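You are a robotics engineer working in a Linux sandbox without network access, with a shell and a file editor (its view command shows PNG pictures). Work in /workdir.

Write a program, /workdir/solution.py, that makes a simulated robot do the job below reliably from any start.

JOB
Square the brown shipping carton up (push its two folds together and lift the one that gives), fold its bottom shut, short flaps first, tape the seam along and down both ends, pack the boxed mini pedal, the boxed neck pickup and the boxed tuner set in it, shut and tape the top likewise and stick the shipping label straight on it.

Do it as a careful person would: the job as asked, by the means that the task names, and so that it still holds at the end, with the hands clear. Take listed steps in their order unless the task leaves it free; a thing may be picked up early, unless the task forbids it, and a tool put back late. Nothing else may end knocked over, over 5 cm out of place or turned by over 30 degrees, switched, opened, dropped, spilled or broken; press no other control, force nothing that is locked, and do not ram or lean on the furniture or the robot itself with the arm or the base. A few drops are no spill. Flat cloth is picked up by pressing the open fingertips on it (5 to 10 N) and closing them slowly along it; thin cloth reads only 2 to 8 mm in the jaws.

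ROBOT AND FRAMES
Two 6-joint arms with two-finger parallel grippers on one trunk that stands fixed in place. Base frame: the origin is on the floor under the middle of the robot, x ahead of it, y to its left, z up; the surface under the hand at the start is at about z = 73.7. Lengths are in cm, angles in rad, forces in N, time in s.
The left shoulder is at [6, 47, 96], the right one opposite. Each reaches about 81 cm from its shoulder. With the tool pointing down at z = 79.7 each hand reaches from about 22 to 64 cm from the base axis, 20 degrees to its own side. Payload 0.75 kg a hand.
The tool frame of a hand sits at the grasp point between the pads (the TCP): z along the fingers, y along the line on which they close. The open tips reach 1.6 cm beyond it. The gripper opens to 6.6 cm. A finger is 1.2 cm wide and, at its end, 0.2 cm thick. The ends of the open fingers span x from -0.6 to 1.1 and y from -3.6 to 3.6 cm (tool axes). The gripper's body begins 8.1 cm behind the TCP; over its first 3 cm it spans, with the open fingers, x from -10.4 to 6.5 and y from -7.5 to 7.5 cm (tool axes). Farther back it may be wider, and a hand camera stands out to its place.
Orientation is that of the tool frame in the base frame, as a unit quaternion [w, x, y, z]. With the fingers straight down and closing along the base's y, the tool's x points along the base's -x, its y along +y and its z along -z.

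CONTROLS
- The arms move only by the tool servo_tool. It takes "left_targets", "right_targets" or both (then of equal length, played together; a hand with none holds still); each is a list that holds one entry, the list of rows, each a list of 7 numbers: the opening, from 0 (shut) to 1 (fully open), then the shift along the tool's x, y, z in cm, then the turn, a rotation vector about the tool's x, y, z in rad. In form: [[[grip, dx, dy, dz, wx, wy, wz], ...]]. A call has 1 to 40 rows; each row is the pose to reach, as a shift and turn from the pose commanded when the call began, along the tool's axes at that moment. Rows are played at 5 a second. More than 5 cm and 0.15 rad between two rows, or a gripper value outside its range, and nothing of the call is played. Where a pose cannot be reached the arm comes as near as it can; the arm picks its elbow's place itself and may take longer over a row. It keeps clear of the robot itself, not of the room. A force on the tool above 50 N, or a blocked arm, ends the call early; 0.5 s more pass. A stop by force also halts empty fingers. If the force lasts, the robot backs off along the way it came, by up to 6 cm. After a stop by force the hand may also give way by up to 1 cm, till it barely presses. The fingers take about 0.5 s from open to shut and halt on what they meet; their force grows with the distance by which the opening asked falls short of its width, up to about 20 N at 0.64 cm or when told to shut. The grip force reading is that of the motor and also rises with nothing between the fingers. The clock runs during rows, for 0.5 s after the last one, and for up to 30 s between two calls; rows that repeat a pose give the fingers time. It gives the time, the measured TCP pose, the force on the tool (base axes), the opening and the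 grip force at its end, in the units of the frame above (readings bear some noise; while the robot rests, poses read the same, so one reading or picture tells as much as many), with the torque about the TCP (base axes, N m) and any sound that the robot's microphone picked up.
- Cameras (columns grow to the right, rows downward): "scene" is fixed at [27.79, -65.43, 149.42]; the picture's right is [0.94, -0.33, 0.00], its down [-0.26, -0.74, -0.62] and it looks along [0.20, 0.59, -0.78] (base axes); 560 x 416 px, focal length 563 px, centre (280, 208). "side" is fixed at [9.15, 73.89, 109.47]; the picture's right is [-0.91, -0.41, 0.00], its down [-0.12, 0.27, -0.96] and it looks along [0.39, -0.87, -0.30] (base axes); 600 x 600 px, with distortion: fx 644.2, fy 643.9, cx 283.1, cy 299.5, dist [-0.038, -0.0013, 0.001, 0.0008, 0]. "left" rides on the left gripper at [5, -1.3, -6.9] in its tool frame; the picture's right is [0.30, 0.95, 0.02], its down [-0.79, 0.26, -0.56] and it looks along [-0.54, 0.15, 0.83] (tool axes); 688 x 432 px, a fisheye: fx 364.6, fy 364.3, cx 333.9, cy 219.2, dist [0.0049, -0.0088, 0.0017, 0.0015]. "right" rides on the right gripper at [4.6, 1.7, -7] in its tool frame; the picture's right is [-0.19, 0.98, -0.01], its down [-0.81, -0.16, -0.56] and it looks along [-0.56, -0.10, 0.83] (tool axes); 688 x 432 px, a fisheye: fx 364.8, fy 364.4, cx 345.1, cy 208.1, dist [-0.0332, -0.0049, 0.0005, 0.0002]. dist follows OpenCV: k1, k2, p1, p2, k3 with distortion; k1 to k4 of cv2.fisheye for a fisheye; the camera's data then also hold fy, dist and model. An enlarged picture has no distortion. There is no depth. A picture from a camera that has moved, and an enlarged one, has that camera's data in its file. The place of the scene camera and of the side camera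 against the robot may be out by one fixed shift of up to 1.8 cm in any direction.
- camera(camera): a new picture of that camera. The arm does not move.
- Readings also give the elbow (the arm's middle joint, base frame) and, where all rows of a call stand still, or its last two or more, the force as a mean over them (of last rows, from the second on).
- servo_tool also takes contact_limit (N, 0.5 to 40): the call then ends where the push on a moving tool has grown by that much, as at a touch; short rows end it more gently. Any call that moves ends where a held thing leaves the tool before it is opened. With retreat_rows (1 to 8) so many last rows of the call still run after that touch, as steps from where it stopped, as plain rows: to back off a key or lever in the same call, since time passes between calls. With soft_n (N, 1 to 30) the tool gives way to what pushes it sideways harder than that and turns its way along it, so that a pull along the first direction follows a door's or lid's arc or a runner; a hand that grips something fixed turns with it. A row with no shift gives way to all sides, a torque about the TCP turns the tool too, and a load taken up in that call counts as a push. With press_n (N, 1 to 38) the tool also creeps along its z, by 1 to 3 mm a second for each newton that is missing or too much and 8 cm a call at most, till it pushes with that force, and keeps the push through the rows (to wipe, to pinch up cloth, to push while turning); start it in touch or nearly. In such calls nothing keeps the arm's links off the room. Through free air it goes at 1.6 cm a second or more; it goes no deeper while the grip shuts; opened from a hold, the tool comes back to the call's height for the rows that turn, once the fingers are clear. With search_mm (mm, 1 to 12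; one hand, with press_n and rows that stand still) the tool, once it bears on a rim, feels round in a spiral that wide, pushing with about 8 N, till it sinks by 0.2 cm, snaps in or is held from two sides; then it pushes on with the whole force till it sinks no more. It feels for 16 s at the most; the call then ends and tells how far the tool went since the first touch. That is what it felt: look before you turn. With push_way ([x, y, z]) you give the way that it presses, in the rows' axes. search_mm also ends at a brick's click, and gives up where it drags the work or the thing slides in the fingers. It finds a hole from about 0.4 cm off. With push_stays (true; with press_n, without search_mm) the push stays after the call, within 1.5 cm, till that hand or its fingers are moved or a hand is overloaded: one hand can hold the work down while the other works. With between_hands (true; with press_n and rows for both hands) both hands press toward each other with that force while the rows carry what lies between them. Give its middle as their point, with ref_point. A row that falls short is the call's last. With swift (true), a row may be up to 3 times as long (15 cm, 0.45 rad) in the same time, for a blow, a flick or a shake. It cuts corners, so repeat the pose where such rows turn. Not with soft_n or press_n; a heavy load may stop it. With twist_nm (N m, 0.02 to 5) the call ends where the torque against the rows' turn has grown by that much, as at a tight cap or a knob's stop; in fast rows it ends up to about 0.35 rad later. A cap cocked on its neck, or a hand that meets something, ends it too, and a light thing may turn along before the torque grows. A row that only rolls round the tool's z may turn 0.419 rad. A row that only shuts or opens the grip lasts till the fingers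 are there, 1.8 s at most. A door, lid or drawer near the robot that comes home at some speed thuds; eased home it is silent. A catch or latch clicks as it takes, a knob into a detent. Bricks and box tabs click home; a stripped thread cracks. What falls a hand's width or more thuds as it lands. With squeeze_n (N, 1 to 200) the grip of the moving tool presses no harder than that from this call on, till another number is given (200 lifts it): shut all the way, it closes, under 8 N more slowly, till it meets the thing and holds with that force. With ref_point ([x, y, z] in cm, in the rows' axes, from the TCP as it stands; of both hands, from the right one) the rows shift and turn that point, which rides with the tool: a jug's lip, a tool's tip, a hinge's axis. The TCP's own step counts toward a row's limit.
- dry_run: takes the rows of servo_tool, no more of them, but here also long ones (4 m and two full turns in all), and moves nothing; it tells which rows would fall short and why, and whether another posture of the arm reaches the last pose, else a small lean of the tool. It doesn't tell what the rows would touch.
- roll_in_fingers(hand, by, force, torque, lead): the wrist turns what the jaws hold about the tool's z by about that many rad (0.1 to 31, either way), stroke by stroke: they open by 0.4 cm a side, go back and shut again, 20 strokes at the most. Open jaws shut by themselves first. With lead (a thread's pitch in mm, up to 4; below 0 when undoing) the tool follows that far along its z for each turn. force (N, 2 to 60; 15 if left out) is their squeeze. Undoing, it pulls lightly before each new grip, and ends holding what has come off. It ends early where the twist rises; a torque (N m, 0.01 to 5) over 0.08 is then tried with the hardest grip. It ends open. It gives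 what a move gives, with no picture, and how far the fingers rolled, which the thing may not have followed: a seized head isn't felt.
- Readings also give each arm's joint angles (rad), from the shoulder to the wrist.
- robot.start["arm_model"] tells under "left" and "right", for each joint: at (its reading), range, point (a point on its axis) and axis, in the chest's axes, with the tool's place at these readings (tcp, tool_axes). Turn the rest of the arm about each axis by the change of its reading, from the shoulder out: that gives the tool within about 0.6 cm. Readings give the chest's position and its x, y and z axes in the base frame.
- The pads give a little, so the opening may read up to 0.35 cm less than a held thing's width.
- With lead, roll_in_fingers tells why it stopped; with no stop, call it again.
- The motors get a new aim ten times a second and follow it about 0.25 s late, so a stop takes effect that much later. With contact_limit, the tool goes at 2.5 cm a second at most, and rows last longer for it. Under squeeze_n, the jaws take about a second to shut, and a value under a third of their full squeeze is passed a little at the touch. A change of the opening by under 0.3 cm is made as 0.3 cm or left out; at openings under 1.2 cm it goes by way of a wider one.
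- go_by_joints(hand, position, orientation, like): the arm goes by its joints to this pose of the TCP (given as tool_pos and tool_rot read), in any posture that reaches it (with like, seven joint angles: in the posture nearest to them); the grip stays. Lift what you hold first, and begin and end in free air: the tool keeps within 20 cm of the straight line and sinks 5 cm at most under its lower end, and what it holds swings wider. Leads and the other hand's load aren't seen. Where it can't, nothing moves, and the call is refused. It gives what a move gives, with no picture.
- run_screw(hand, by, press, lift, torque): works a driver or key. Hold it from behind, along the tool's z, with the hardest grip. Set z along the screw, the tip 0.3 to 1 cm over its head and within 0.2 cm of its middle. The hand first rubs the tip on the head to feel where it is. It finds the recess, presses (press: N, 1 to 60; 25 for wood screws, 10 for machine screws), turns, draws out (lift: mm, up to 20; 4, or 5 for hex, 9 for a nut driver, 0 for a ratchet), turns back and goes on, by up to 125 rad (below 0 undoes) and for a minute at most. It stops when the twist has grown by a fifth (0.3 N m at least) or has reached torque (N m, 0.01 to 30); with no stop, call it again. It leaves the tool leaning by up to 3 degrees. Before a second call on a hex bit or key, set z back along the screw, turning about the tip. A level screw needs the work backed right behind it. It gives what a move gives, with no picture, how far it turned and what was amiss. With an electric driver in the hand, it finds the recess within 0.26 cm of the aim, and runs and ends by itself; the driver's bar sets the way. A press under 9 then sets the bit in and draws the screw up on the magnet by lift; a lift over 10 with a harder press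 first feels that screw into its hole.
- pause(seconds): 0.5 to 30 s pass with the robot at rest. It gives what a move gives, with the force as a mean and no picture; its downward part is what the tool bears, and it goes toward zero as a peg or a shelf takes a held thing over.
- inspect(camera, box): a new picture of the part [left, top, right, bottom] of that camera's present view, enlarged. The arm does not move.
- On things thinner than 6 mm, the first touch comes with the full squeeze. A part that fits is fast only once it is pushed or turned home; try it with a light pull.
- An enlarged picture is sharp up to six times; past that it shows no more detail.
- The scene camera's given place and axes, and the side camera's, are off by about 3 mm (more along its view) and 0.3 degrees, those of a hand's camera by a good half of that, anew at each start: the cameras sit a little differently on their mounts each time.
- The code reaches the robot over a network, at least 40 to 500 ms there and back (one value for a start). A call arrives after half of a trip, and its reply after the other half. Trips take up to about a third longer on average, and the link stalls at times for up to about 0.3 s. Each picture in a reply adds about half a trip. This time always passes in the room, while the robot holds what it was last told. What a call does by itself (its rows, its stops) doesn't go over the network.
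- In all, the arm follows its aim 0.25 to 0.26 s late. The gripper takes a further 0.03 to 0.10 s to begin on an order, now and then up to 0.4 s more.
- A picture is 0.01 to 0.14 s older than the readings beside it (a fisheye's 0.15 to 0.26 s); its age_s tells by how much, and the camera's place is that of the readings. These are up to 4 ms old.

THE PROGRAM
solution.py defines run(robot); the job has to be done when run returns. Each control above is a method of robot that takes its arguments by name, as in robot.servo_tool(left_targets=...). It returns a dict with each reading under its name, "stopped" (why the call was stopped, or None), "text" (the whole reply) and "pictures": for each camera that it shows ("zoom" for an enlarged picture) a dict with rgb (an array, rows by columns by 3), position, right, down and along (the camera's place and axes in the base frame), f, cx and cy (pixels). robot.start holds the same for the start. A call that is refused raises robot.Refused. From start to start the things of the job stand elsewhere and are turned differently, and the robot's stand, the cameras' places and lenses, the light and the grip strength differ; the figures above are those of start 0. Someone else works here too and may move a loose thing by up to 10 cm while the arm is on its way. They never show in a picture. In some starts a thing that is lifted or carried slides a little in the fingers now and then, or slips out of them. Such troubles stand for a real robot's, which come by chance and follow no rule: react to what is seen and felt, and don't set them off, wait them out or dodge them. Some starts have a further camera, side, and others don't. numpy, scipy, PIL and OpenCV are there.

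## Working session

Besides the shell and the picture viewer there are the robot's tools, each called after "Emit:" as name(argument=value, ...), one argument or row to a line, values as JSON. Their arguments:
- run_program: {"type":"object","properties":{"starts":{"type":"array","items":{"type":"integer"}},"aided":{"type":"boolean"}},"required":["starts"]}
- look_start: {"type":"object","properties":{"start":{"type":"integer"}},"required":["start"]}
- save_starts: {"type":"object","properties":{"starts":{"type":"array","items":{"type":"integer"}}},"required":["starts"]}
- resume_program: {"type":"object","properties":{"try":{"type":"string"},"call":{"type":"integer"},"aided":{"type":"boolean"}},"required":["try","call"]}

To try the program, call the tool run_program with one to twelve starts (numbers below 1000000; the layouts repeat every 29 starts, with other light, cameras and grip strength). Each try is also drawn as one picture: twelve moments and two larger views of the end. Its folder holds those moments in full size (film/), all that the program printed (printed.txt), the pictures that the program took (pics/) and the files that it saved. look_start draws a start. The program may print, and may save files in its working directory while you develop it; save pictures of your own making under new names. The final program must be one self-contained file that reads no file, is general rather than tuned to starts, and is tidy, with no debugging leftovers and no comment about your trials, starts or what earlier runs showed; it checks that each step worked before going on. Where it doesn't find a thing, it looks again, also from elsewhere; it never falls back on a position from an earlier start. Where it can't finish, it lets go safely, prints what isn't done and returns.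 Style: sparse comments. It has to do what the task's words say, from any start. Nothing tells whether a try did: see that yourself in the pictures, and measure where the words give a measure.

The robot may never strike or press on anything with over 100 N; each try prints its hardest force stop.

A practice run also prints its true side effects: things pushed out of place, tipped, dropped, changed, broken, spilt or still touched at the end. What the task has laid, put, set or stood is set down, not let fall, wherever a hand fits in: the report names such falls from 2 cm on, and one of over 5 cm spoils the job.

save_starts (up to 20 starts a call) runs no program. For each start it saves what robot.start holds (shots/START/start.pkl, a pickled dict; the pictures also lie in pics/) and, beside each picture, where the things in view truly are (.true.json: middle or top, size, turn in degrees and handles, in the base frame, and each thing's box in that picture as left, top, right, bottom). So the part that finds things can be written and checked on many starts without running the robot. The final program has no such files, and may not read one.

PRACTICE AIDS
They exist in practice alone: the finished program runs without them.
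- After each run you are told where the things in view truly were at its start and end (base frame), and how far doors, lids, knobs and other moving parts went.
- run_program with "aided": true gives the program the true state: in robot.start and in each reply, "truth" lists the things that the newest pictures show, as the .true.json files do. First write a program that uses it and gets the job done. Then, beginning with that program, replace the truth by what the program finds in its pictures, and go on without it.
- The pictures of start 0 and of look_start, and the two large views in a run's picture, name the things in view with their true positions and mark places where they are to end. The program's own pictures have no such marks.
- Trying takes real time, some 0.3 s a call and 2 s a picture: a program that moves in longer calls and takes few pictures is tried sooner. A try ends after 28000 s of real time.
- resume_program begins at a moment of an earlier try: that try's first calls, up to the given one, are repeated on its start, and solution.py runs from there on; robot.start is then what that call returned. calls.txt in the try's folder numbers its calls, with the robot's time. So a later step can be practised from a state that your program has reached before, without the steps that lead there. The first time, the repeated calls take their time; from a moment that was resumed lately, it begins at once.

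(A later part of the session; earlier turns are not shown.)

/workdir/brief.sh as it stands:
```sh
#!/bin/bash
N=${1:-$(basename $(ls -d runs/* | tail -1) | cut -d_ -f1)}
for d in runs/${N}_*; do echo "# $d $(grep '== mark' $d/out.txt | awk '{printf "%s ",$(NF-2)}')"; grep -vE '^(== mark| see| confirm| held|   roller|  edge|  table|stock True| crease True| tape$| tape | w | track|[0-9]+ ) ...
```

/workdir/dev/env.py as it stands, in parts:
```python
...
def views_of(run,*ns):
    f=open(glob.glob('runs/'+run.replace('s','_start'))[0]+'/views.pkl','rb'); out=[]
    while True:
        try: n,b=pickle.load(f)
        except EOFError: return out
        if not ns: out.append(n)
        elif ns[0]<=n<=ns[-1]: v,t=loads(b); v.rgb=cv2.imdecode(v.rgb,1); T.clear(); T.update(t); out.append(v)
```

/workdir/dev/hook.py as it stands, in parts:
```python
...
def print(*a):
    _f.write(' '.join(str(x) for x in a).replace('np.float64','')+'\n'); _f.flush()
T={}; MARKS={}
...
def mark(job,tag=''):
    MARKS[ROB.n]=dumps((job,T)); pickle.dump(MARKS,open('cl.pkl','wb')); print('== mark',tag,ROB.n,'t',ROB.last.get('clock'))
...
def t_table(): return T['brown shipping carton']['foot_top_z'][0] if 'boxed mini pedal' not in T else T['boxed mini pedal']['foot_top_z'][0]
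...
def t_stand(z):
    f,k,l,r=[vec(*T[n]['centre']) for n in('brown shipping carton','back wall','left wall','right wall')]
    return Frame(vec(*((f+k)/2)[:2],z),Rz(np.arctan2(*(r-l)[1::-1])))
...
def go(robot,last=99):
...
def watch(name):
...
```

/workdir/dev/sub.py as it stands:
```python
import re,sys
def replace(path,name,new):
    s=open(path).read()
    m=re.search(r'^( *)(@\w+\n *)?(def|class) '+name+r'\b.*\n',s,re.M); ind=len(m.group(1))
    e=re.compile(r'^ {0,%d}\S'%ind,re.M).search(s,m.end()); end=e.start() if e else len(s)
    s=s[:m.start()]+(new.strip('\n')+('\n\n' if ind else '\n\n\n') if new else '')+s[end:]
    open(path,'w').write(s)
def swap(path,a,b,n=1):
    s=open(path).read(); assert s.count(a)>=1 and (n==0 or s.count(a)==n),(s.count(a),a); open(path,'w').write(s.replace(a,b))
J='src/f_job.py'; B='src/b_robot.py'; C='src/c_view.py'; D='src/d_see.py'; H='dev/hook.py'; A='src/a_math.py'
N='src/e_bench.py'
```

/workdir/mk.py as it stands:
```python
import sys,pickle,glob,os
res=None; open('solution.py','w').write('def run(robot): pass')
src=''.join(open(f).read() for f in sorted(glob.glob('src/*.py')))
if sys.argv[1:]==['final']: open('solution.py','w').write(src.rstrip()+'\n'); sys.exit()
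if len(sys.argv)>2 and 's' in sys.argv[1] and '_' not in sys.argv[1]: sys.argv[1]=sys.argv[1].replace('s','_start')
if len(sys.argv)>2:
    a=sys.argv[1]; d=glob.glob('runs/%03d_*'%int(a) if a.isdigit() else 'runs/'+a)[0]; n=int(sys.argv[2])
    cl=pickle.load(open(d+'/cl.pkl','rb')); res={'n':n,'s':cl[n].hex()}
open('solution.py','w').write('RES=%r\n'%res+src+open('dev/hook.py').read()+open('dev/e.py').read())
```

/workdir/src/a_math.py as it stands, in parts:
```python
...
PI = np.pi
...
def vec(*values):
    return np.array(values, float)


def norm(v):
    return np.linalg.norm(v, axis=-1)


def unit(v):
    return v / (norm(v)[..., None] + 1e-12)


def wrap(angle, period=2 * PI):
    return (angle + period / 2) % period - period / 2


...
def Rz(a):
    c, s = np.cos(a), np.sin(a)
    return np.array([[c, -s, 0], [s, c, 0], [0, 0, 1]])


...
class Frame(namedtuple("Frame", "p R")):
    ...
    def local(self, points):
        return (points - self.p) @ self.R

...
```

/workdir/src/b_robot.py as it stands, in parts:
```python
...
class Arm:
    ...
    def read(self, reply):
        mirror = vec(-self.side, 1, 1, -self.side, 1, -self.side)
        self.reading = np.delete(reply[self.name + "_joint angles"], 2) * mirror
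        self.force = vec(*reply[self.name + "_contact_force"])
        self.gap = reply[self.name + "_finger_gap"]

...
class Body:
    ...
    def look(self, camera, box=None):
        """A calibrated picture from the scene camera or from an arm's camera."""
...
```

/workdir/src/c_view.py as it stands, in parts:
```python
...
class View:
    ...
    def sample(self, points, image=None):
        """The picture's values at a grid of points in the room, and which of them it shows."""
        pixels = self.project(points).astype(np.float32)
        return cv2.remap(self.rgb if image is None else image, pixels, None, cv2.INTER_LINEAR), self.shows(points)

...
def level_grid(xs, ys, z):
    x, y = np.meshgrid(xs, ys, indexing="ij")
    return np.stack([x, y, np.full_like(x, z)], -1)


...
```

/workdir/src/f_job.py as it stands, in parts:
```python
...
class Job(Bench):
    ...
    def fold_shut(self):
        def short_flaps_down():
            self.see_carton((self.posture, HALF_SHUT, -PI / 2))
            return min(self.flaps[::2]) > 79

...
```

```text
truly, at the start (base frame, cm): brown shipping carton middle [44.8, -11.0, 74.2], turned -71.0 degrees; boxed mini pedal middle [30.3, 27.1, 76.1], turned 102.0 degrees; brown shipping carton inside top [40.6, -12.4, 82.8], turned -71.0 degrees; boxed neck pickup middle [41.3, 17.6, 75.8], turned -89.0 degrees; boxed tuner set middle [31.8, 7.5, 75.9], turned -101.0 degrees; shipping label middle [51.9, 20.9, 81.5], turned -85.0 degrees; brown shipping carton left bottom flap middle [35.2, -10.5, 74.9], turned to 0.0 degrees (shut 90.0, open 0.0); brown shipping carton front bottom flap middle [35.9, -14.0, 74.2], turned to 0.0 degrees (shut 90.0, open 0.0); brown shipping carton left wall middle [43.7, -7.7, 74.9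], turned to 2.0 degrees (shut 90.0, open 0.0); brown shipping carton back bottom flap middle [41.3, -30.1, 75.2], turned to 0.0 degrees (shut 90.0, open 0.0); label feeder middle [54.5, 21.2, 77.7], turned -85.0 degrees; brown shipping carton back wall middle [50.2, -27.1, 75.2], turned to 178.0 degrees (shut 90.0, open 0.0); brown shipping carton left top flap middle [52.2, -4.8, 74.9], turned to 0.0 degrees (shut 90.0, open 0.0); brown shipping carton right bottom flap middle [42.8, -33.3, 74.5], turned to -0.0 degrees (shut 90.0, open 0.0); brown shipping carton front top flap middle [53.7, -8.0, 74.2], turned to 0.0 degrees (shut 90.0, open 0.0); power plug middle [38.9, 39.2, 74.6], turned -126.0 degrees
truly, at the end (base frame, cm): brown shipping carton middle [38.6, -14.1, 79.2], turned 152.0 degrees; boxed mini pedal middle [43.7, -3.6, 76.4], turned 62.0 degrees; brown shipping carton inside top [42.6, -6.4, 74.8], turned 152.0 degrees; boxed neck pickup middle [39.5, -11.4, 76.5], turned 152.0 degrees; boxed tuner set middle [43.5, -4.2, 80.4], turned 62.0 degrees; shipping label middle [44.4, -2.5, 84.5], turned -119.0 degrees; power lead middle [34.6, 40.9, 74.3]; power plug middle [38.9, 39.2, 74.6], turned -126.0 degrees; brown shipping carton front top flap middle [40.6, -10.3, 84.3], turned to 90.2 degrees (shut 90.0, open 0.0); patch plug middle [41.3, 43.9, 74.7], turned -97.0 degrees; patch lead middle [30.9, 48.6, 74.4]; power plug middle [47.4, 40.6, 74.6], turned -110.0 degrees; brown shipping carton left top flap middle [49.2, -10.0, 83.9], turned to 90.0 degrees (shut 90.0, open 0.0); brown shipping carton right top flap middle [35.4, -2.5, 83.9], turned to 90.0 degrees (shut 90.0, open 0.0); patch plug middle [39.6, 56.7, 74.7], turned -61.0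 degrees; label feeder middle [54.5, 21.2, 77.7], turned -85.0 degrees
truly, parts that move: brown shipping carton left bottom flap turns from 90 (shut) to 0 (open) degrees: 0 at the start, 0 to 148.6 on the way, 89.7 at the end; brown shipping carton front bottom flap turns from 90 (shut) to 0 (open) degrees: 0 at the start, -0.7 to 90.3 on the way, 90 at the end; brown shipping carton left wall turns from 90 (shut) to 0 (open) degrees: 2 at the start, 2 to 135 on the way, 87.8 at the end; brown shipping carton back bottom flap turns from 90 (shut) to 0 (open) degrees: 0 at the start, 0 to 90.3 on the way, 90 at the end; brown shipping carton back wall turns from 90 (shut) to 0 (open) degrees: 178 at the start, 45 to 178 on the way, 92.2 at the end; brown shipping carton left top flap turns from 90 (shut) to 0 (open) degrees: 0 at the start, 0 to 148.2 on the way, 90 at the end; brown shipping carton right bottom flap turns from 90 (shut) to 0 (open) degrees: -0 at the start, -0 to 148.6 on the way, 89.7 at the end; brown shipping carton front top flap turns from 90 (shut) to 0 (open) degrees: 0 at the start, -1.3 to 90.3 on the way, 90.2 at the end

start 15: the program ran to its end; ended at 1180 s after 536 calls; force stops 0; side effects: none; picture: runs/122_start15/film.png
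truly, at the start (base frame, cm): boxed mini pedal middle [53.3, 27.6, 75.5], turned 84.0 degrees; brown shipping carton inside top [43.6, -5.3, 82.2], turned -98.0 degrees; boxed neck pickup middle [32.4, 19.8, 75.2], turned 92.0 degrees; boxed tuner set middle [43.4, 14.3, 75.3], turned 107.0 degrees; shipping label middle [64.9, 21.4, 80.9], turned -107.0 degrees; brown shipping carton left bottom flap middle [39.6, -1.1, 74.3], turned to 0.0 degrees (shut 90.0, open 0.0); brown shipping carton front bottom flap middle [38.7, -4.5, 73.6], turned to 0.0 degrees (shut 90.0, open 0.0); power plug middle [48.8, 33.7, 73.9], turned -66.0 degrees; power lead middle [38.7, 37.5, 73.7]; brown shipping carton back bottom flap middle [36.2, -21.4, 74.5], turned to 0.0 degrees (shut 90.0, open 0.0); brown shipping carton left wall middle [48.5, -2.4, 74.3], turned to 2.0 degrees (shut 90.0, open 0.0); brown shipping carton right bottom flap middle [36.1, -24.9, 73.9], turned to -0.0 degrees (shut 90.0, open 0.0); label feeder middle [67.4, 20.6, 77.1], turned -107.0 degrees; brown shipping carton back wall middle [45.5, -22.7, 74.5], turned to 178.0 degrees (shut 90.0, open 0.0); power plug middle [48.0, 44.6, 73.9], turned -73.0 degrees; brown shipping carton left top flap middle [57.4, -3.8, 74.3], turned to 0.0 degrees (shut 90.0, open 0.0)
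truly, at the end (base frame, cm): brown shipping carton middle [37.6, -12.8, 78.6], turned 154.0 degrees; boxed mini pedal middle [42.4, -2.4, 75.8], turned -116.0 degrees; brown shipping carton inside top [41.4, -5.0, 74.2], turned 154.0 degrees; boxed neck pickup middle [39.0, -10.3, 75.9], turned 153.0 degrees; boxed tuner set middle [42.2, -2.9, 79.8], turned -116.0 degrees; shipping label middle [42.9, -1.3, 83.9], turned -118.0 degrees; power lead middle [38.7, 37.5, 73.7]; brown shipping carton front top flap middle [39.5, -8.9, 83.7], turned to 90.2 degrees (shut 90.0, open 0.0); red tape gun middle [43.7, -46.5, 76.3], turned 6.0 degrees; power plug middle [48.8, 33.7, 73.9], turned -66.0 degrees; power plug middle [48.0, 44.6, 73.9], turned -73.0 degrees; brown shipping carton left top flap middle [48.1, -8.5, 83.3], turned to 90.0 degrees (shut 90.0, open 0.0); brown shipping carton right top flap middle [34.1, -1.3, 83.3], turned to 90.0 degrees (shut 90.0, open 0.0); patch plug middle [49.1, 51.1, 74.1], turned -132.0 degrees; brown shipping carton front bottom flap middle [39.5, -8.9, 73.6], turned to 90.0 degrees (shut 90.0, open 0.0); brown shipping carton back top flap middle [42.8, -0.8, 83.7], turned to 90.3 degrees (shut 90.0, open 0.0)
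truly, parts that move: brown shipping carton left bottom flap turns from 90 (shut) to 0 (open) degrees: 0 at the start, 0 to 149 on the way, 89.7 at the end; brown shipping carton front bottom flap turns from 90 (shut) to 0 (open) degrees: 0 at the start, 0 to 90.3 on the way, 90 at the end; brown shipping carton back bottom flap turns from 90 (shut) to 0 (open) degrees: 0 at the start, 0 to 90.3 on the way, 90 at the end; brown shipping carton left wall turns from 90 (shut) to 0 (open) degrees: 2 at the start, 2 to 135 on the way, 87.8 at the end; brown shipping carton right bottom flap turns from 90 (shut) to 0 (open) degrees: -0 at the start, -0 to 147.9 on the way, 89.7 at the end; brown shipping carton back wall turns from 90 (shut) to 0 (open) degrees: 178 at the start, 45 to 178 on the way, 92.2 at the end; brown shipping carton left top flap turns from 90 (shut) to 0 (open) degrees: 0 at the start, 0 to 148.4 on the way, 90 at the end; brown shipping carton right wall turns from 90 (shut) to 0 (open) degrees: 2 at the start, 2 to 135 on the way, 87.8 at the end

start 16: the program ran to its end; ended at 1139 s after 574 calls; force stops 0; side effects: none; picture: runs/122_start16/film.png
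truly, at the start (base frame, cm): brown shipping carton middle [48.5, -3.5, 74.3], turned -94.0 degrees; boxed mini pedal middle [33.9, 14.0, 76.2], turned -121.0 degrees; brown shipping carton inside top [44.0, -3.1, 83.0], turned -94.0 degrees; boxed neck pickup middle [47.1, 17.4, 75.9], turned -112.0 degrees; boxed tuner set middle [55.6, 18.4, 76.0], turned -101.0 degrees; shipping label middle [67.7, 13.5, 81.6], turned -100.0 degrees; brown shipping carton left bottom flap middle [39.8, 0.7, 75.0], turned to 0.0 degrees (shut 90.0, open 0.0); brown shipping carton back bottom flap middle [37.9, -19.7, 75.3], turned to 0.0 degrees (shut 90.0, open 0.0); brown shipping carton front bottom flap middle [39.1, -2.8, 74.3], turned to 0.0 degrees (shut 90.0, open 0.0); power lead middle [46.6, 38.5, 74.4]; brown shipping carton right bottom flap middle [38.0, -23.2, 74.6], turned to -0.0 degrees (shut 90.0, open 0.0); brown shipping carton left wall middle [48.7, 0.0, 75.0], turned to 2.0 degrees (shut 90.0, open 0.0); power plug middle [53.2, 36.2, 74.7], turned -78.0 degrees; patch lead middle [44.6, 42.5, 74.7]; brown shipping carton back wall middle [47.2, -20.4, 75.3], turned to 178.0 degrees (shut 90.0, open 0.0); brown shipping carton right wall middle [47.0, -23.9, 74.6], turned to 2.0 degrees (shut 90.0, open 0.0)
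truly, at the end (base frame, cm): brown shipping carton middle [37.9, -14.5, 79.3], turned 152.0 degrees; boxed mini pedal middle [43.2, -4.0, 76.6], turned -118.0 degrees; brown shipping carton inside top [42.0, -6.8, 74.9], turned 152.0 degrees; boxed neck pickup middle [38.7, -11.8, 76.6], turned -28.0 degrees; boxed tuner set middle [42.8, -4.9, 80.6], turned 62.0 degrees; shipping label middle [43.9, -3.2, 84.6], turned -118.0 degrees; brown shipping carton front top flap middle [39.9, -10.7, 84.4], turned to 90.2 degrees (shut 90.0, open 0.0); patch lead middle [44.6, 42.5, 74.7]; power lead middle [46.6, 38.5, 74.4]; red tape gun middle [46.0, -47.8, 77.0], turned -32.0 degrees; brown shipping carton left top flap middle [48.6, -10.5, 84.0], turned to 90.0 degrees (shut 90.0, open 0.0); brown shipping carton right top flap middle [34.8, -2.8, 84.0], turned to 90.0 degrees (shut 90.0, open 0.0); power plug middle [53.2, 36.2, 74.7], turned -78.0 degrees; patch plug middle [47.4, 53.4, 74.8], turned -30.0 degrees; brown shipping carton back top flap middle [43.5, -2.7, 84.4], turned to 90.3 degrees (shut 90.0, open 0.0); brown shipping carton front bottom flap middle [39.9, -10.7, 74.3], turned to 90.0 degrees (shut 90.0, open 0.0)
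truly, parts that move: brown shipping carton left bottom flap turns from 90 (shut) to 0 (open) degrees: 0 at the start, 0 to 149.1 on the way, 89.7 at the end; brown shipping carton back bottom flap turns from 90 (shut) to 0 (open) degrees: 0 at the start, 0 to 90.3 on the way, 90 at the end; brown shipping carton front bottom flap turns from 90 (shut) to 0 (open) degrees: 0 at the start, -1.1 to 90.3 on the way, 90 at the end; brown shipping carton right bottom flap turns from 90 (shut) to 0 (open) degrees: -0 at the start, -0 to 147.7 on the way, 89.7 at the end; brown shipping carton left wall turns from 90 (shut) to 0 (open) degrees: 2 at the start, 2 to 135 on the way, 87.8 at the end; brown shipping carton back wall turns from 90 (shut) to 0 (open) degrees: 178 at the start, 45 to 178 on the way, 92.2 at the end; brown shipping carton right wall turns from 90 (shut) to 0 (open) degrees: 2 at the start, 2 to 135 on the way, 87.8 at the end; brown shipping carton back top flap turns from 90 (shut) to 0 (open) degrees: 0 at the start, -1.7 to 90.3 on the way, 90.3 at the end
```

```bash
cd /workdir && ./brief.sh 122 14
```

```text
# runs/122_start0 27 56 104 180 271 296 400 451 532 564 
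  CLIP 263 right 5.4 [ 0.38  0.93  0.31  0.42  1.9  -1.48]
  CLIP 264 right 5.4 [ 0.38  0.93  0.31  0.42  1.9  -1.48]
 taped True [0.57] [(1.0), (6.0), (1.0), (6.2), (4.3), (5.9)]
('mini', [0.1, 2.8, 2.7], 0, 0) ('neck', [0.1, -6.0, 2.7], 0, 0) ('tune', [0.1, 2.2, 6.7], 0, 0)
 taped True [0.63] [(7.0), (7.0)]
 labelled [0.53]
label [ 0.03  4.18 10.67] -0.2
# runs/122_start10 27 56 151 202 283 308 412 463 545 578 
 taped True [0.63] [(6.0), (6.0)]
('mini', [0.0, 3.0, 2.5], 1, 0) ('neck', [0.1, -5.9, 2.6], 0, 0) ('tune', [0.1, 2.2, 6.5], 1, 0)
 taped True [0.65] [(7.0), (7.0)]
 labelled [0.51]
label [ 0.15  3.96 10.62] -0.7
# runs/122_start11 27 71 123 174 257 282 386 
 taped True [0.59] [(5.9), (6.1)]
('mini', [-0.1, 3.1, 2.7], 0, 0) ('neck', [-2.3, -5.9, 2.7], -1, 3) ('tune', [0.1, 2.3, 6.7], 0, 0)
 crease False [(9.0), (4.1)]
 crease False [(8.2), (3.2)]
 crease False [(8.1), (2.9)]
Setback: it did not come out right
   at 452 [] l lag=[ 0.2  0.1 -0.2] F=[ 7. -5.  5.] r lag=[ 0.1 -0.  -0.2] F=[7. 2. 5.] [6.6, 6.6]
 crease False [(8.2), (3.0)]
 crease False [(8.1), (2.7)]
 crease False [(8.2), (2.6)]
Setback: it did not come out right
   at 525 [] l lag=[0.1 0.  0. ] F=[ 5. -3.  6.] r lag=[ 0.1 -0.  -0.2] F=[7. 2. 4.] [6.6, 6.6]
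 crease False [(8.2), (3.0)]
 crease False [(8.3), (2.8)]
# runs/122_start12 27 41 90 141 227 252 356 407 489 520 
 taped True [0.6] [(5.4), (6.1)]
('mini', [0.1, 2.8, 2.5], -1, 0) ('neck', [0.3, -5.9, 2.6], 0, 0) ('tune', [0.2, 2.0, 6.5], 0, 0)
 taped True [0.61] [(7.0), (7.0)]
 labelled [0.5]
label [ 0.15  4.12 10.61] -3.5
# runs/122_start13 27 67 121 171 259 284 388 439 539 571 
  STOP 50 7 (left hand): the held thing left the tool; the commanded pose is now
Setback: a thing slipped out of the fingers
   at 52 [] l lag=[-0.  0. -0.] F=[-3.  2. -4.] r lag=[ 0. -0. -0.] F=[ 1.  1. -1.] [0.0, 6.59]
 taped True [0.58] [(5.8), (6.1)]
('mini', [0.1, 3.1, 2.6], 1, 0) ('neck', [0.4, -5.9, 2.7], 1, 0) ('tune', [0.2, 2.2, 6.6], 1, 0)
Setback: the tape gun is not where it was
   at 443 [0.15] l lag=[ 0.1 -0.1 -0.1] F=[ 9. -5.  5.] r lag=[-0.1 -0.  -0.4] F=[1. 0. 4.] [6.59, 4.61]
 taped True [0.61] [(7.0), (7.0)]
 labelled [0.5]
label [ 0.07  4.18 10.64] -2.2
# runs/122_start14 27 56 112 163 246 271 375 436 528 560 
  STOP 169 1 (right hand): the force on the tool passed its limit at 50 N (the re
 taped True [0.57] [(5.7), (6.0)]
('mini', [0.0, 2.9, 2.7], 1, 0) ('neck', [-0.1, -5.8, 2.7], 0, 0) ('tune', [0.0, 2.4, 6.7], 0, 0)
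 taped True [0.59] [(7.0), (7.0)]
 labelled [0.47]
label [ 0.08  4.27 10.71] -1.4
# runs/122_start15 27 61 109 160 243 268 372 422 503 535 
Setback: the tuner set is not where it was
   at 31 [0.11] l lag=[-0.1 -0.  -0.1] F=[ 3. -2.  4.] r lag=[-0.   0.  -0.1] F=[-12. -10.  -6.] [6.6, 6.6]
 taped True [0.54] [(5.6), (6.1)]
('mini', [0.0, 2.9, 2.8], 0, 0) ('neck', [0.6, -5.9, 2.8], 1, 0) ('tune', [0.1, 2.3, 6.8], 1, 0)
 taped True [0.55] [(7.0), (7.0)]
 labelled [0.52]
label [ 0.01  3.96 10.83] -2.0
# runs/122_start16 27 56 127 179 264 289 393 446 541 573 
 taped True [0.57] [(5.4), (6.1)]
('mini', [-0.0, 3.1, 2.8], 0, 0) ('neck', [-0.2, -5.9, 2.8], 0, 0) ('tune', [0.1, 2.1, 6.8], 1, 0)
  ! 419 ["right hand out of reach, approached as far as the arm can: row 1 (row 1: the arm can't take that pose from this posture; short by 0.0 cm and
 taped True [0.57] [(7.0), (7.0)]
 labelled [0.51]
label [ 0.28  4.12 10.76] 0.3
# runs/122_start3 27 41 90 140 223 248 352 403 488 519 
 taped True [0.43] [(5.8), (6.0)]
('mini', [0.1, 2.9, 2.5], 1, 0) ('neck', [0.1, -5.9, 2.5], 1, 0) ('tune', [0.2, 2.3, 6.5], 0, 0)
 taped True [0.67] [(7.0), (7.0)]
 labelled [0.52]
label [-0.05  4.16 10.6 ] -1.1
# runs/122_start7 27 67 122 172 256 281 385 436 517 549 
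  STOP 35 6 (left hand): the held thing left the tool; the commanded pose is now
Setback: a thing slipped out of the fingers
   at 37 [] l lag=[0.  0.1 0. ] F=[-2.  1. -3.] r lag=[ 0.  0. -0.] F=[-6. -4. -5.] [0.0, 6.6]
 taped True [0.67] [(6.3), (6.1)]
('mini', [0.1, 3.1, 2.5], 0, 0) ('neck', [-0.2, -5.9, 2.6], 0, 0) ('tune', [0.1, 2.4, 6.5], 1, 0)
 taped True [0.68] [(7.0), (7.0)]
 labelled [0.51]
label [-0.08  4.23 10.47] -1.5
# runs/122_start8 27 27 75 126 207 232 336 387 469 500 
 taped True [0.54] [(5.8), (6.3)]
  CLIP 297 left 0.7 [-0.64  0.96  0.31  0.4   2.1  -2.05]
('mini', [0.0, 2.9, 2.6], 0, 0) ('neck', [0.1, -5.9, 2.6], 0, 0) ('tune', [-0.1, 2.2, 6.6], 0, 0)
 taped True [0.59] [(7.0), (7.0)]
 labelled [0.51]
label [ 0.13  3.73 10.64] 0.2
# runs/122_start9 
```

```bash
cd /workdir && ls -la runs/122_start9 | head -20; cat runs/122_start9/printed.txt | tail -5; tail -3 runs/122_start9/calls.txt | cut -c1-200; free -g; nproc; echo; sed -n '/turning the carton over/,/Setback/p' runs/122_start11/out.txt | cut -c1-130 | head -40; echo; grep -B4 -A4 'STOP 169' runs/122_start14/out.txt | cut -c1-140
```

```text
total 2864
drwxr-xr-x   4 agent agent    4096 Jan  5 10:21 .
drwxr-xr-x 176 agent agent    4096 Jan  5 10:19 ..
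-rw-r--r--   1 agent agent     489 Jan  1  1970 calls.txt
drwxr-xr-x   2 agent agent    4096 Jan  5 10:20 film
-rw-r--r--   1 agent agent 1206317 Jan  1  1970 film.png
-rw-r--r--   1 agent agent       0 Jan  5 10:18 out.txt
drwxr-xr-x   2 agent agent    4096 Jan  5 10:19 pics
-rw-r--r--   1 agent agent       0 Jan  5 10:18 printed.txt
-rw-r--r--   1 agent agent  103771 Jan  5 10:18 solution.py
-rw-r--r--   1 agent agent 1596219 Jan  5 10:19 views.pkl
25 34.1 s camera
26 34.6 s camera
27 35.0 s camera
               total        used        free      shared  buff/cache   available
Mem:               3           0           3           0           0           3
Swap:              0           0           0
2

== mark turning the carton over 282 t 640.9
 see up 288 [0.23] [39.9 -6. ] -0.02 [0. 2. 1. 0.] -2.8 ([1, 1, 0, 0], '[ 0.2 -0.1  0. ] -0.9')
 see up 300 [0.22] [38.  -2.9] -1.57 [1. 1. 1. 0.] -1.4 ([1, 1, 0, -1], '[ 0.2 -0.1  0. ] -0.2')
 see 302 neck pickup [0.52, 0.33] [41. 28. 76.] -0.3 [ 0.5 -0.1 -0.3] 0.6
 confirm [0.42] [ 0.4 -0.1  0. ] -0.7
 held [0.7] [-0.6 -0.   0.1] [ 0.  0. -0.]
 see unmoved True 0.3 0.31
 held [0.7] [ 0.1  0.1 -0.1] [ 0. -0. -0.]
 held [0.54] [-0. -0.  0.] [-0.  0. -0.]
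 see up 326 [0.21] [37.8 -2.8] -1.56 [ 1.  1. -1. -1.] -1.8 ([1, 1, -1, -1], '[ 0.2 -0.1  0. ] -0.1')
 see up 336 [0.19] [37.7 -3.1] -1.54 [ 1.  0. -1.  0.] -1.2 ([1, 1, -1, -1], '[ 0.2 -0.1  0. ] -0.1')
 see 338 mini pedal [0.49, 0.23] [29. 24. 76.] 1.1 [ 0.4 -0.1 -0.4] 0.4
 confirm [0.47] [-0.1 -0.1  0.1] -0.7
 held [0.69] [ 0.1 -0.1 -0.2] [-0.    0.01 -0.01]
 see unmoved True 0.29 0.31
 held [0.69] [-0.   0.1 -0.1] [ 0.  0. -0.]
 held [0.59] [ 0.  0. -0.] [-0.   -0.01 -0.  ]
 see up 361 [0.21] [37.8 -3.2] -1.55 [ 1.  1. -1.  0.] -1.5 ([1, 1, -1, -1], '[ 0.2 -0.2  0. ] -0.3')
 see 363 tuner set [0.36, 0.26] [53. 30. 76.] 1.4 [ 0.4 -0.1 -0.3] -0.1
 confirm [0.52] [-0.1 -0.1  0.1] 0.2
 held [0.57] [ 0.1 -0.  -0.2] [-0.    0.03 -0.  ]
 see unmoved True 0.31 0.3
 held [0.66] [-0.2  0.1 -0.1] [ 0.   -0.02  0.  ]
 held [0.63] [0.1 0.  0.1] [-0.    0.03 -0.  ]
 see up 386 [0.19] [37.8 -3.1] -1.55 [ 1.  1.  0. -0.] -1.5 ([1, 1, -1, -1], '[ 0.2 -0.1  0. ] -0.5')
('mini', [-0.1, 3.1, 2.7], 0, 0) ('neck', [-2.3, -5.9, 2.7], -1, 3) ('tune', [0.1, 2.3, 6.7], 0, 0)
== mark packing the three boxes 386 t 872.8
 crease False [(9.0), (4.1)]
 see up 408 [0.3] [37.7 -3.1] -1.55 [82. -1. 76. -0.] -2.1 ([83, 1, 76, -1], '[ 0.1 -0.1  0. ] -0.4')
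 crease False [(8.2), (3.2)]
 see up 430 [0.3] [37.9 -3.1] -1.55 [85.  0. 78. -1.] -2.1 ([85, 1, 78, -1], '[ 0.2 -0.2  0. ] -0.3')
 crease False [(8.1), (2.9)]
 see up 452 [0.29] [37.9 -3.1] -1.55 [86.  0. 78. -0.] -1.9 ([87, 0, 79, -1], '[ 0.2 -0.2  0. ] -0.2')
Setback: it did not come out right

 see inv 163 [0.27] [41.8 -5.5] -0.46 [88. 50. 87. 48.] 1.9 ([89, 52, 89, 51], '[-0.1  0.1  0. ] -0.6')
== mark folding the bottom shut 163 t 373.8
 see gun 165 [0.37, 0.1] [-0.1 -0.  -0.1] -0.5
 confirm [0.33] [-0.  -0.1  0.1] 1.2
  STOP 169 1 (right hand): the force on the tool passed its limit at 50 N (the re
 held [0.39] [-0.4 -0.7 -0.8] [-0.01 -0.09 -0.03]
   roller err [ 0.15 -0.11  0.36] piv 0.46 pad -3.0
 see unmoved True 0.31 0.31
 track [0.61] [0.9 0.1]
```

```bash
cd /workdir && for s in 0 3 7 8 10 12 13 14 15 16; do sed -n '/see label/,$p' runs/122_start$s/out.txt | grep -E 'see label|confirm|held|^label' | sed 's/ see label [0-9]* //; s/ confirm//' | tr '\n' ' ' | tr -s ' '; echo; done; cat src/c_view.py
```

```text
[0.5] [-0. -0.2 -0.2] 0.4 [0.45] [0.1 0.2 0.1] -0.0 held [0.51] [-0.1 0. 0.1] [-0.04 0.02 0.02] label [ 0.03 4.18 10.67] -0.2 
[0.5] [-0.1 0.1 -0.1] 0.1 [0.36] [0.1 0.1 0.1] -0.2 held [0.49] [-0.1 0.1 -0.1] [-0.05 0.02 0.02] label [-0.05 4.16 10.6 ] -1.1 
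[0.56] [-0. -0.2 0.1] -0.5 [0.39] [-0.1 -0.1 -0. ] -0.1 held [0.51] [-0.1 -0.1 -0. ] [-0.04 0.02 0.02] label [-0.08 4.23 10.47] -1.5 
[0.58] [ 0.1 0. -0.2] 0.1 [0.4] [-0.1 -0.1 0.3] -0.5 held [0.47] [-0.4 0.2 -0.1] [-0.04 0.01 0.02] label [ 0.13 3.73 10.64] 0.2 
[0.54] [ 0.2 -0.2 -0.1] 0.4 [0.45] [-0.1 -0. -0. ] -0.8 held [0.48] [-0.1 0. -0. ] [-0.03 0.01 0.01] label [ 0.15 3.96 10.62] -0.7 
[0.5] [ 0.3 -0.3 -0.3] 0.5 [0.47] [-0. 0.2 0.1] 0.5 held [0.48] [-0.3 0.4 -0.6] [-0.05 0.02 0.02] label [ 0.15 4.12 10.61] -3.5 
[0.52] [ 0.1 0.4 -0.3] -0.6 [0.36] [ 0. -0.1 0.1] 0.0 held [0.5] [-0.1 0. -0.2] [-0.04 0. 0.01] label [ 0.07 4.18 10.64] -2.2 
[0.51] [-0.2 0.1 -0.2] -0.3 [0.39] [-0.1 -0.1 0. ] -0.3 held [0.48] [-0.2 -0.2 -0.2] [-0.04 0.01 0.01] label [ 0.08 4.27 10.71] -1.4 
[0.58] [ 0. -0.1 -0.3] 0.3 [0.46] [-0.1 0.1 0. ] -0.4 held [0.47] [-0.3 0. 0.1] [-0.03 0.01 0.02] label [ 0.01 3.96 10.83] -2.0 
[0.5] [ 0.4 0.1 -0.2] 0.1 [0.44] [-0.1 0. 0. ] -0.2 held [0.5] [ 0. 0.2 -0.3] [-0.03 0. 0.02] label [ 0.28 4.12 10.76] 0.3 
# ---------------------------------------------------------------- pictures and calibration

class View:
    """One picture with the place and the lens of its camera."""

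    TINTS = {"orange": (23, 12, 0.55), "red": (0, 16, 0.5), "blue": (218, 25, 0.2), "green": (120, 34, 0.14)}

    def __init__(self, picture, arm):
        self.rgb, self.arm, self.maps = picture["rgb"], arm, {}
        u, _, vt = np.linalg.svd(np.array([picture["right"], picture["down"], picture["along"]], float).T)
        self.told = np.array(picture["position"], float), u @ vt
        self.focal = vec(picture["f"], picture.get("fy", picture["f"]))
        self.centre = vec(picture["cx"], picture["cy"]) - 0.5
        self.fisheye = np.array(picture["dist"], float) if picture.get("model") == "fisheye" else None
        if arm:
            self.reading, self.gap = arm.reading.copy(), arm.gap

    def place(self, scene_error):
        p, R = self.told
        error = scene_error
        if self.arm:
            told_p, told_R = self.arm.links(self.reading)[2:]
            true_p, true_R = self.arm.pose(self.reading + self.arm.offset)
            p, R, error = true_p + true_R @ told_R.T @ (p - told_p), true_R @ told_R.T @ R, self.arm.mount
        self.p, self.R = p + R @ error[:3], R @ rot(error[3:])

    def stretch(self, angle):
        k, a2 = self.fisheye, angle * angle
        return 1 + a2 * (k[0] + a2 * (k[1] + a2 * (k[2] + a2 * k[3])))

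    def project(self, points):
        d = (points - self.p) @ self.R
        if self.fisheye is None:
            scale = 1 / np.maximum(d[..., 2], 1e-3)
        else:
            r = np.hypot(d[..., 0], d[..., 1]) + 1e-9
            angle = np.minimum(np.arctan2(r, d[..., 2]), 1.5)
            scale = angle * self.stretch(angle) / r
        return d[..., :2] * scale[..., None] * self.focal + self.centre

    def rays(self, pixels):
        xy = (pixels - self.centre) / self.focal
        r = norm(xy) + 1e-9
        angle = np.arctan(r)
        if self.fisheye is not None:
            for _ in range(10):
                angle = r / self.stretch(angle)
        return np.concatenate([xy * (np.sin(angle) / r)[..., None], np.cos(angle)[..., None]], -1) @ self.R.T

    def shows(self, points):
        """Which points lie in the picture and are not behind the camera's own fingers."""
        pixels, (height, width) = self.project(points), self.rgb.shape[:2]
        inside = (pixels > 3).all(-1) & (pixels < [width - 4, height - 4]).all(-1)
        if not self.arm:
            return inside
        tool = Frame(*self.arm.pose(self.reading + self.arm.offset))
        eye, way, face = tool.local(self.p), (points - self.p) @ tool.R, vec(1, 0, -0.37)
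        share = (-1.2 - eye @ face) / np.minimum(way @ face, -1e-6)
        y, z = eye[1] + share * way[..., 1], eye[2] + share * way[..., 2]
        return inside & (norm(pixels - self.centre) < 340) & ((share > 1) | (z > 1.9) | (abs(y) < self.gap / 2 - 0.7))

    def sample(self, points, image=None):
        """The picture's values at a grid of points in the room, and which of them it shows."""
        pixels = self.project(points).astype(np.float32)
        return cv2.remap(self.rgb if image is None else image, pixels, None, cv2.INTER_LINEAR), self.shows(points)

    def balanced(self):
        return cv2.GaussianBlur(np.float32(self.rgb / self.arm.white), (0, 0), 0.7)

    def only(self, tint):
        """A copy that shows just the filled outlines of what has that colour."""
        hue, saturation, value = cv2.split(cv2.cvtColor(self.balanced(), cv2.COLOR_RGB2HSV))
        middle, spread, least = self.TINTS[tint]
        mask = (abs(wrap(hue - middle, 360)) < spread) & (saturation > least) & (value > 0.09)
        mask = cv2.morphologyEx(np.uint8(mask), cv2.MORPH_OPEN, np.ones((3, 3)))
        view = copy(self)
        view.rgb, view.maps = np.full_like(self.rgb, 100), {}
        for blob in cv2.findContours(cv2.morphologyEx(mask, cv2.MORPH_CLOSE, np.ones((9, 9))),
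                                     cv2.RETR_EXTERNAL, cv2.CHAIN_APPROX_SIMPLE)[0]:
            cv2.fillConvexPoly(view.rgb, cv2.convexHull(blob), (200, 200, 200))
        return view

    def edges(self, octave):
        """For twelve directions, how much more edge there is than round about, in an octave of the pyramid."""
        if not self.maps:
            image = cv2.GaussianBlur(np.log(self.rgb + np.float32(14)), (0, 0), 0.8)
            image = 2.5 * image - 1.5 * image.mean(2, keepdims=True)
            gx, gy = cv2.Sobel(image, -1, 1, 0) / 8, cv2.Sobel(image, -1, 0, 1) / 8
            cos, sin = (gx * gx - gy * gy).mean(2), 2 * (gx * gy).mean(2)
            size, across = np.hypot(cos, sin)**0.5, np.arctan2(sin, cos) / 2
            rows, columns = np.indices(size.shape, np.float32)
            beside = [cv2.remap(size, columns + s * np.cos(across), rows + s * np.sin(across), cv2.INTER_LINEAR)
                      for s in (1, -1)]
            crest = np.nonzero(size >= np.maximum(*beside))
            layers = np.zeros(size.shape + (13,), np.float32)
            off = wrap(across[crest][:, None] + PI / 2 - np.linspace(0, PI, 13), PI)
            layers[crest] = (size**2 / (size**2 + 0.03**2))[crest][:, None] * np.exp(-(off / 0.28)**2)
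            for k in range(5):
                ridge = cv2.GaussianBlur(layers, (0, 0), 1.1) - cv2.blur(layers, (13, 13))
                self.maps[k] = np.int8(np.clip(360 * 2**k * ridge, -20, 100))
                layers = cv2.pyrDown(layers)
        return self.maps[octave]


def white_point(views):
    pixels = np.concatenate([view.rgb[::3, ::3].reshape(-1, 3) for view in views])
    return pixels[pixels.min(1) >= np.percentile(pixels.min(1), 99.7)].mean(0)


def level_grid(xs, ys, z):
    x, y = np.meshgrid(xs, ys, indexing="ij")
    return np.stack([x, y, np.full_like(x, z)], -1)


def matched_rays(views, z):
    """Pairs of rays from different pictures to the same feature of the bench."""
    grid = level_grid(np.arange(18, 85, 0.1), np.arange(-70, 70, 0.1), z)
    sift, found = cv2.SIFT_create(1800, contrastThreshold=0.015), []
    for view in views:
        grey, shown = view.sample(grid, cv2.cvtColor(view.rgb, cv2.COLOR_RGB2GRAY))
        keys, codes = sift.detectAndCompute(grey, shown.astype(np.uint8))
        places = grid[0, 0] + 0.1 * np.array([(k.pt[1], k.pt[0], 0) for k in keys]).reshape(-1, 3)
        found.append((places, codes, unit(places - view.p) @ view.R))
    pairs = []
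    for i, (places_i, codes_i, rays_i) in enumerate(found):
        for j, (places_j, codes_j, rays_j) in enumerate(found[:i]):
            if min(len(places_i), len(places_j)) < 10 or norm(views[i].p - views[j].p) < 4:
                continue
            good = [a for a, b in cv2.BFMatcher().knnMatch(codes_i, codes_j, 2)
                    if a.distance < 0.72 * b.distance and norm(places_i[a.queryIdx] - places_j[a.trainIdx]) < 12]
            if len(good) > 5:
                pairs += [(i, j, rays_i[m.queryIdx], rays_j[m.trainIdx]) for m in good[::1 + len(good) // 80]]
    return pairs


def calibrate(body, views, z):
    """Bundle adjustment for the joints' offsets and the cameras' true places; gives the share of rays that meet."""
    pairs = matched_rays(views, z)
    if len(pairs) < 200:
        return 0.0
    first, second, rays_a, rays_b = map(np.array, zip(*pairs))
    arm_spread = [0.012, 0.008, 0.008, 0.05, 0.04, 0.04] + [0.8] * 3 + [0.12] * 3 + [0.002] * 3
    spread = np.r_[arm_spread * 2, [1.0] * 3, [0.004] * 3, ([0.04] * 3 + [0.002] * 3) * len(views)]

    def cameras(x):
        for arm, e in zip(body.arms, x[:30].reshape(2, 15)):
            arm.q = arm.q + e[:6] - arm.offset
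            arm.offset, arm.shift, arm.mount = e[:6], e[6:9], e[9:]
        body.scene_error = x[30:36]
        for view, e in zip(views, x[36:].reshape(-1, 6)):
            view.place(body.scene_error)
            if view.arm:
                view.p, view.R = view.p + e[:3], rot(e[3:]) @ view.R
        return np.array([v.p for v in views]), np.array([v.R for v in views])

    def misses(a, b, base):
        return (np.cross(a, b) * base).sum(1) / np.hypot(norm(np.cross(a, base)), norm(np.cross(b, base))) / 0.002

    def tool_errors():
        usual = [arm.solve(vec(40, 12 * arm.side, 85), DOWN) for arm in body.arms]
        return sum(arm.pose(q)[0] - arm.links(q - arm.offset)[2] for arm, q in zip(body.arms, usual)) / 0.2

    x, index = np.zeros(len(spread)), np.arange(len(first))[:, None]
    for turn in range(18):
        ps, Rs = cameras(x)
        anchor = tool_errors()
        chain, anchor_slope = np.eye(6 * len(views), len(x), 36), np.zeros((3, len(x)))
        chain[np.repeat([v.arm is None for v in views], 6)] = 0
        for k in range(36):
            moved_p, moved_R = cameras(x + 1e-5 * np.eye(len(x))[k])
            chain[:, k] = np.c_[moved_p - ps, rotvec(moved_R @ Rs.transpose(0, 2, 1))].ravel() / 1e-5
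            anchor_slope[:, k] = (tool_errors() - anchor) / 1e-5
        a, b = np.einsum("nij,nj->ni", Rs[first], rays_a), np.einsum("nij,nj->ni", Rs[second], rays_b)
        base = ps[first] - ps[second]
        miss, slope = misses(a, b, base), np.zeros((len(a), len(views), 6))
        for k, e in enumerate(1e-5 * np.eye(3)):
            shifted = misses(a, b, base + e) - miss
            slope[index, np.c_[first, second], k] = np.c_[shifted, -shifted]
            slope[index, np.c_[first, second], k + 3] = np.c_[misses(a + np.cross(e, a), b, base) - miss,
                                                              misses(a, b + np.cross(e, b), base) - miss]
        slope = slope.reshape(len(a), -1) @ chain / 1e-5
        weight = (1 + (miss / max(1.5, 30 * 0.7**turn))**2)**-2
        x = x - np.linalg.solve((slope.T * weight) @ slope + anchor_slope.T @ anchor_slope + np.diag(spread**-2.0),
                                slope.T @ (weight * miss) + anchor_slope.T @ anchor + x / spread**2)
    cameras(x)
    return np.mean(np.abs(miss) < 1.5)
```

```bash
cd /workdir && python3 - <<'E'
exec(open('dev/sub.py').read())
replace(C,'matched_rays','''def features(view, z):
    """The clearest marks on the bench as a picture shows it from above: their places and their codes."""
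    sift, found = cv2.SIFT_create(1800, contrastThreshold=0.015), []
    for y in range(-56, 70, 28):
        grid = level_grid(np.arange(18, 85, 0.1), np.arange(y - 16, y + 16, 0.1), z)
        grey, shown = view.sample(grid, cv2.cvtColor(view.rgb, cv2.COLOR_RGB2GRAY))
        keys, codes = sift.detectAndCompute(grey, np.uint8(shown & (abs(grid[..., 1] - y) < 14)))
        found += [(key.response, grid[0, 0] + 0.1 * vec(*key.pt[::-1], 0), codes[k]) for k, key in enumerate(keys)]
    found = sorted(found, key=lambda mark: -mark[0])[:1800]
    return np.reshape([mark[1] for mark in found], (-1, 3)), np.array([mark[2] for mark in found])


def matched_rays(views, z):
    """Pairs of rays from different pictures to the same feature of the bench."""
    found, pairs = [], []
    for view in views:
        places, codes = features(view, z)
        found.append((places, codes, unit(places - view.p) @ view.R))
    for i, (places_i, codes_i, rays_i) in enumerate(found):
        for j, (places_j, codes_j, rays_j) in enumerate(found[:i]):
            if min(len(places_i), len(places_j)) < 10 or norm(views[i].p - views[j].p) < 4:
                continue
            good = [a for a, b in cv2.BFMatcher().knnMatch(codes_i, codes_j, 2)
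                    if a.distance < 0.72 * b.distance and norm(places_i[a.queryIdx] - places_j[a.trainIdx]) < 12]
            if len(good) > 5:
                pairs += [(i, j, rays_i[m.queryIdx], rays_j[m.trainIdx]) for m in good[::1 + len(good) // 80]]
    return pairs
''')
swap(C,'''            layers = np.zeros(size.shape + (13,), np.float32)
            off = wrap(across[crest][:, None] + PI / 2 - np.linspace(0, PI, 13), PI)
            layers[crest] = (size**2 / (size**2 + 0.03**2))[crest][:, None] * np.exp(-(off / 0.28)**2)
            for k in range(5):
                ridge = cv2.GaussianBlur(layers, (0, 0), 1.1) - cv2.blur(layers, (13, 13))
                self.maps[k] = np.int8(np.clip(360 * 2**k * ridge, -20, 100))
                layers = cv2.pyrDown(layers)
''','''            strength, ridges = 1 / (1 + (0.03 / (size[crest] + 1e-6))**2), []
            for direction in np.linspace(0, PI, 13):
                layer = np.zeros_like(size)
                layer[crest] = strength * np.exp(-(wrap(across[crest] + PI / 2 - direction, PI) / 0.28)**2)
                for k in range(5):
                    ridge = cv2.GaussianBlur(layer, (0, 0), 1.1) - cv2.blur(layer, (13, 13))
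                    ridges.append(np.int8(np.clip(360 * 2**k * ridge, -20, 100)))
                    layer = cv2.pyrDown(layer)
            self.maps = {k: np.dstack(ridges[k::5]) for k in range(5)}
''')
E
python3 /tmp/mem.py; free -m | head -2; python3 - <<'E'
exec(open('dev/env.py').read())
for n in [n for n in views_of('122s11') if 305<n<362]:
    v=views_of('122s11',n)[0]; c=t_stand(t_table()); c=Frame(vec(*c.p[:2],74.4),Rz(wrap(c.yaw+PI/2,PI)-PI/2)); t=T['boxed neck pickup']
    print(n,v.arm.name[0],c.local(vec(*t['centre'])).round(1),t['yaw'],t['tilt'],end=' | ')
E
sed -n 314,334p runs/122_start11/calls.txt | tr '\n' ';'
```

```text
import 96 peak 96 0.5
load 109 peak 131 0.6
sift 2433 141 peak 173 6.7
edges 229 peak 229 7.9
mini pedal 287 peak 287 16.0
neck pickup 290 peak 290 20.9
tuner set 290 peak 290 27.6
flat 290 peak 290 32.2
clutter 290 peak 290 32.6
               total        used        free      shared  buff/cache   available
Mem:            3984         343        3302          13         575        3641
309 l [-31.2   3.1   8.7] 165.0 0 | 311 r [-31.2   3.1   8.7] 165.0 0 | 314 l [-0.3 -3.8 24.5] -90.0 23 | 317 l [-0.1 -4.4  3.4] -89.0 23 | 322 l [-2.  -4.6  2.4] -102.0 3 | 323 r [-2.  -4.6  2.4] -102.0 3 | 325 l [-2.  -4.6  2.4] -102.0 3 | 326 r [-2.  -4.6  2.4] -102.0 3 | 332 l [-2.3 -5.9  2.4] -89.0 3 | 333 r [-2.3 -5.9  2.4] -89.0 3 | 335 l [-2.3 -5.9  2.4] -89.0 3 | 336 r [-2.3 -5.9  2.4] -89.0 3 | 338 l [-2.3 -5.9  2.4] -89.0 3 | 340 l [-2.3 -5.9  2.4] -89.0 3 | 345 l [-2.3 -5.9  2.4] -89.0 3 | 347 r [-2.3 -5.9  2.4] -89.0 3 | 350 l [-2.3 -5.9  2.4] -89.0 3 | 353 l [-2.3 -5.9  2.4] -89.0 3 | 357 l [-2.3 -5.9  2.4] -89.0 3 | 358 r [-2.3 -5.9  2.4] -89.0 3 | 360 l [-2.3 -5.9  2.4] -89.0 3 | 361 r [-2.3 -5.9  2.4] -89.0 3 | 314 721.5 s camera;315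 724.9 s servo_tool;316 727.5 s servo_tool;317 727.8 s camera;318 729.6 s servo_tool;319 733.0 s servo_tool;320 734.0 s servo_tool;321 737.1 s servo_tool;322 737.4 s camera;323 737.9 s camera;324 740.8 s servo_tool;325 741.1 s camera;326 741.6 s camera;327 750.3 s servo_tool;328 758.2 s servo_tool;329 761.0 s servo_tool;330 762.8 s servo_tool;331 766.8 s servo_tool;332 767.1 s camera;333 767.6 s camera;334 770.6 s servo_tool;
```

```bash
cd /workdir && python3 - <<'E'
exec(open('dev/sub.py').read())
swap(J,'return min(self.flaps[::2]) > 79','return min(self.flaps[::2]) > LIM[0]')
E
cat > dev/e.py <<'E'
LIM=[70]
@watch('fold_long_flaps')
def _(j):
    j.look('scene'); return [round(T[q+' top flap']['now']) for q in('left','back','right','front')],[round(norm(a.push),1) for a in j.arms]
def run(robot): go(robot,7)
E
python3 mk.py 122s11 386
```

```text
(no output)
```

Emit:
resume_program(
  try="122_start11",
  call=386,
  aided=true,
)

```text
start 11: the program ran to its end; ended at 1221 s after 193 calls; force stops 0; side effects: none; picture: runs/123_start11/film.png
truly, at the start (base frame, cm): brown shipping carton middle [41.4, -8.7, 74.6], turned -92.0 degrees; boxed mini pedal middle [30.5, 17.5, 76.5], turned -99.0 degrees; brown shipping carton inside top [36.9, -8.5, 83.2], turned -92.0 degrees; boxed neck pickup middle [47.7, 18.0, 76.2], turned -104.0 degrees; boxed tuner set middle [39.5, 16.5, 76.3], turned -99.0 degrees; shipping label middle [59.2, 15.2, 81.9], turned -92.0 degrees; brown shipping carton left bottom flap middle [32.5, -4.8, 75.2], turned to 0.0 degrees (shut 90.0, open 0.0); brown shipping carton front bottom flap middle [32.0, -8.3, 74.6], turned to 0.0 degrees (shut 90.0, open 0.0); brown shipping carton left wall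 middle [41.5, -5.2, 75.2], turned to 2.0 degrees (shut 90.0, open 0.0); brown shipping carton back bottom flap middle [31.4, -25.3, 75.5], turned to 0.0 degrees (shut 90.0, open 0.0); brown shipping carton back wall middle [40.8, -25.6, 75.5], turned to 178.0 degrees (shut 90.0, open 0.0); brown shipping carton right bottom flap middle [31.6, -28.8, 74.9], turned to -0.0 degrees (shut 90.0, open 0.0); brown shipping carton left top flap middle [50.5, -5.5, 75.2], turned to 0.0 degrees (shut 90.0, open 0.0); brown shipping carton front top flap middle [50.7, -9.0, 74.6], turned to 0.0 degrees (shut 90.0, open 0.0); brown shipping carton right wall middle [40.6, -29.2, 74.9], turned to 2.0 degrees (shut 90.0, open 0.0); power lead middle [35.0, 36.0, 74.6]
truly, at the end (base frame, cm): brown shipping carton middle [38.4, -13.8, 79.6], turned 154.0 degrees; boxed mini pedal middle [43.3, -3.3, 76.8], turned -116.0 degrees; brown shipping carton inside top [42.2, -6.0, 75.2], turned 154.0 degrees; boxed neck pickup middle [37.4, -10.2, 76.8], turned -27.0 degrees; boxed tuner set middle [43.2, -4.1, 80.8], turned 64.0 degrees; shipping label middle [59.2, 15.2, 81.9], turned -92.0 degrees; brown shipping carton front top flap middle [38.6, -13.3, 89.0], turned to 7.7 degrees (shut 90.0, open 0.0); brown shipping carton back top flap middle [45.8, 1.9, 89.0], turned to 0.4 degrees (shut 90.0, open 0.0); brown shipping carton right top flap middle [35.0, -2.4, 85.2], turned to 78.6 degrees (shut 90.0, open 0.0); red tape gun middle [43.9, -50.7, 77.3], turned 59.0 degrees; power lead middle [35.0, 36.0, 74.6]; power plug middle [45.0, 33.1, 74.9], turned -92.0 degrees; brown shipping carton left top flap middle [49.1, -9.5, 84.5], turned to 86.7 degrees (shut 90.0, open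 0.0); brown shipping carton back wall middle [45.8, 1.9, 79.6], turned to 91.1 degrees (shut 90.0, open 0.0); patch lead middle [34.0, 39.8, 75.0]; brown shipping carton right wall middle [31.2, -0.5, 79.6], turned to 88.9 degrees (shut 90.0, open 0.0)
truly, parts that move: brown shipping carton left bottom flap turns from 90 (shut) to 0 (open) degrees: 0 at the start, 0 to 149.1 on the way, 89.7 at the end; brown shipping carton front bottom flap turns from 90 (shut) to 0 (open) degrees: 0 at the start, -1 to 90.3 on the way, 90 at the end; brown shipping carton left wall turns from 90 (shut) to 0 (open) degrees: 2 at the start, 2 to 135 on the way, 88.9 at the end; brown shipping carton back bottom flap turns from 90 (shut) to 0 (open) degrees: 0 at the start, 0 to 90.3 on the way, 90 at the end; brown shipping carton back wall turns from 90 (shut) to 0 (open) degrees: 178 at the start, 45 to 178 on the way, 91.1 at the end; brown shipping carton right bottom flap turns from 90 (shut) to 0 (open) degrees: -0 at the start, -0 to 148.4 on the way, 89.7 at the end; brown shipping carton left top flap turns from 90 (shut) to 0 (open) degrees: 0 at the start, 0 to 143.3 on the way, 86.7 at the end; brown shipping carton front top flap turns from 90 (shut) to 0 (open) degrees: 0 at the start, -3.2 to 21.1 on the way, 7.7 at the end
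```

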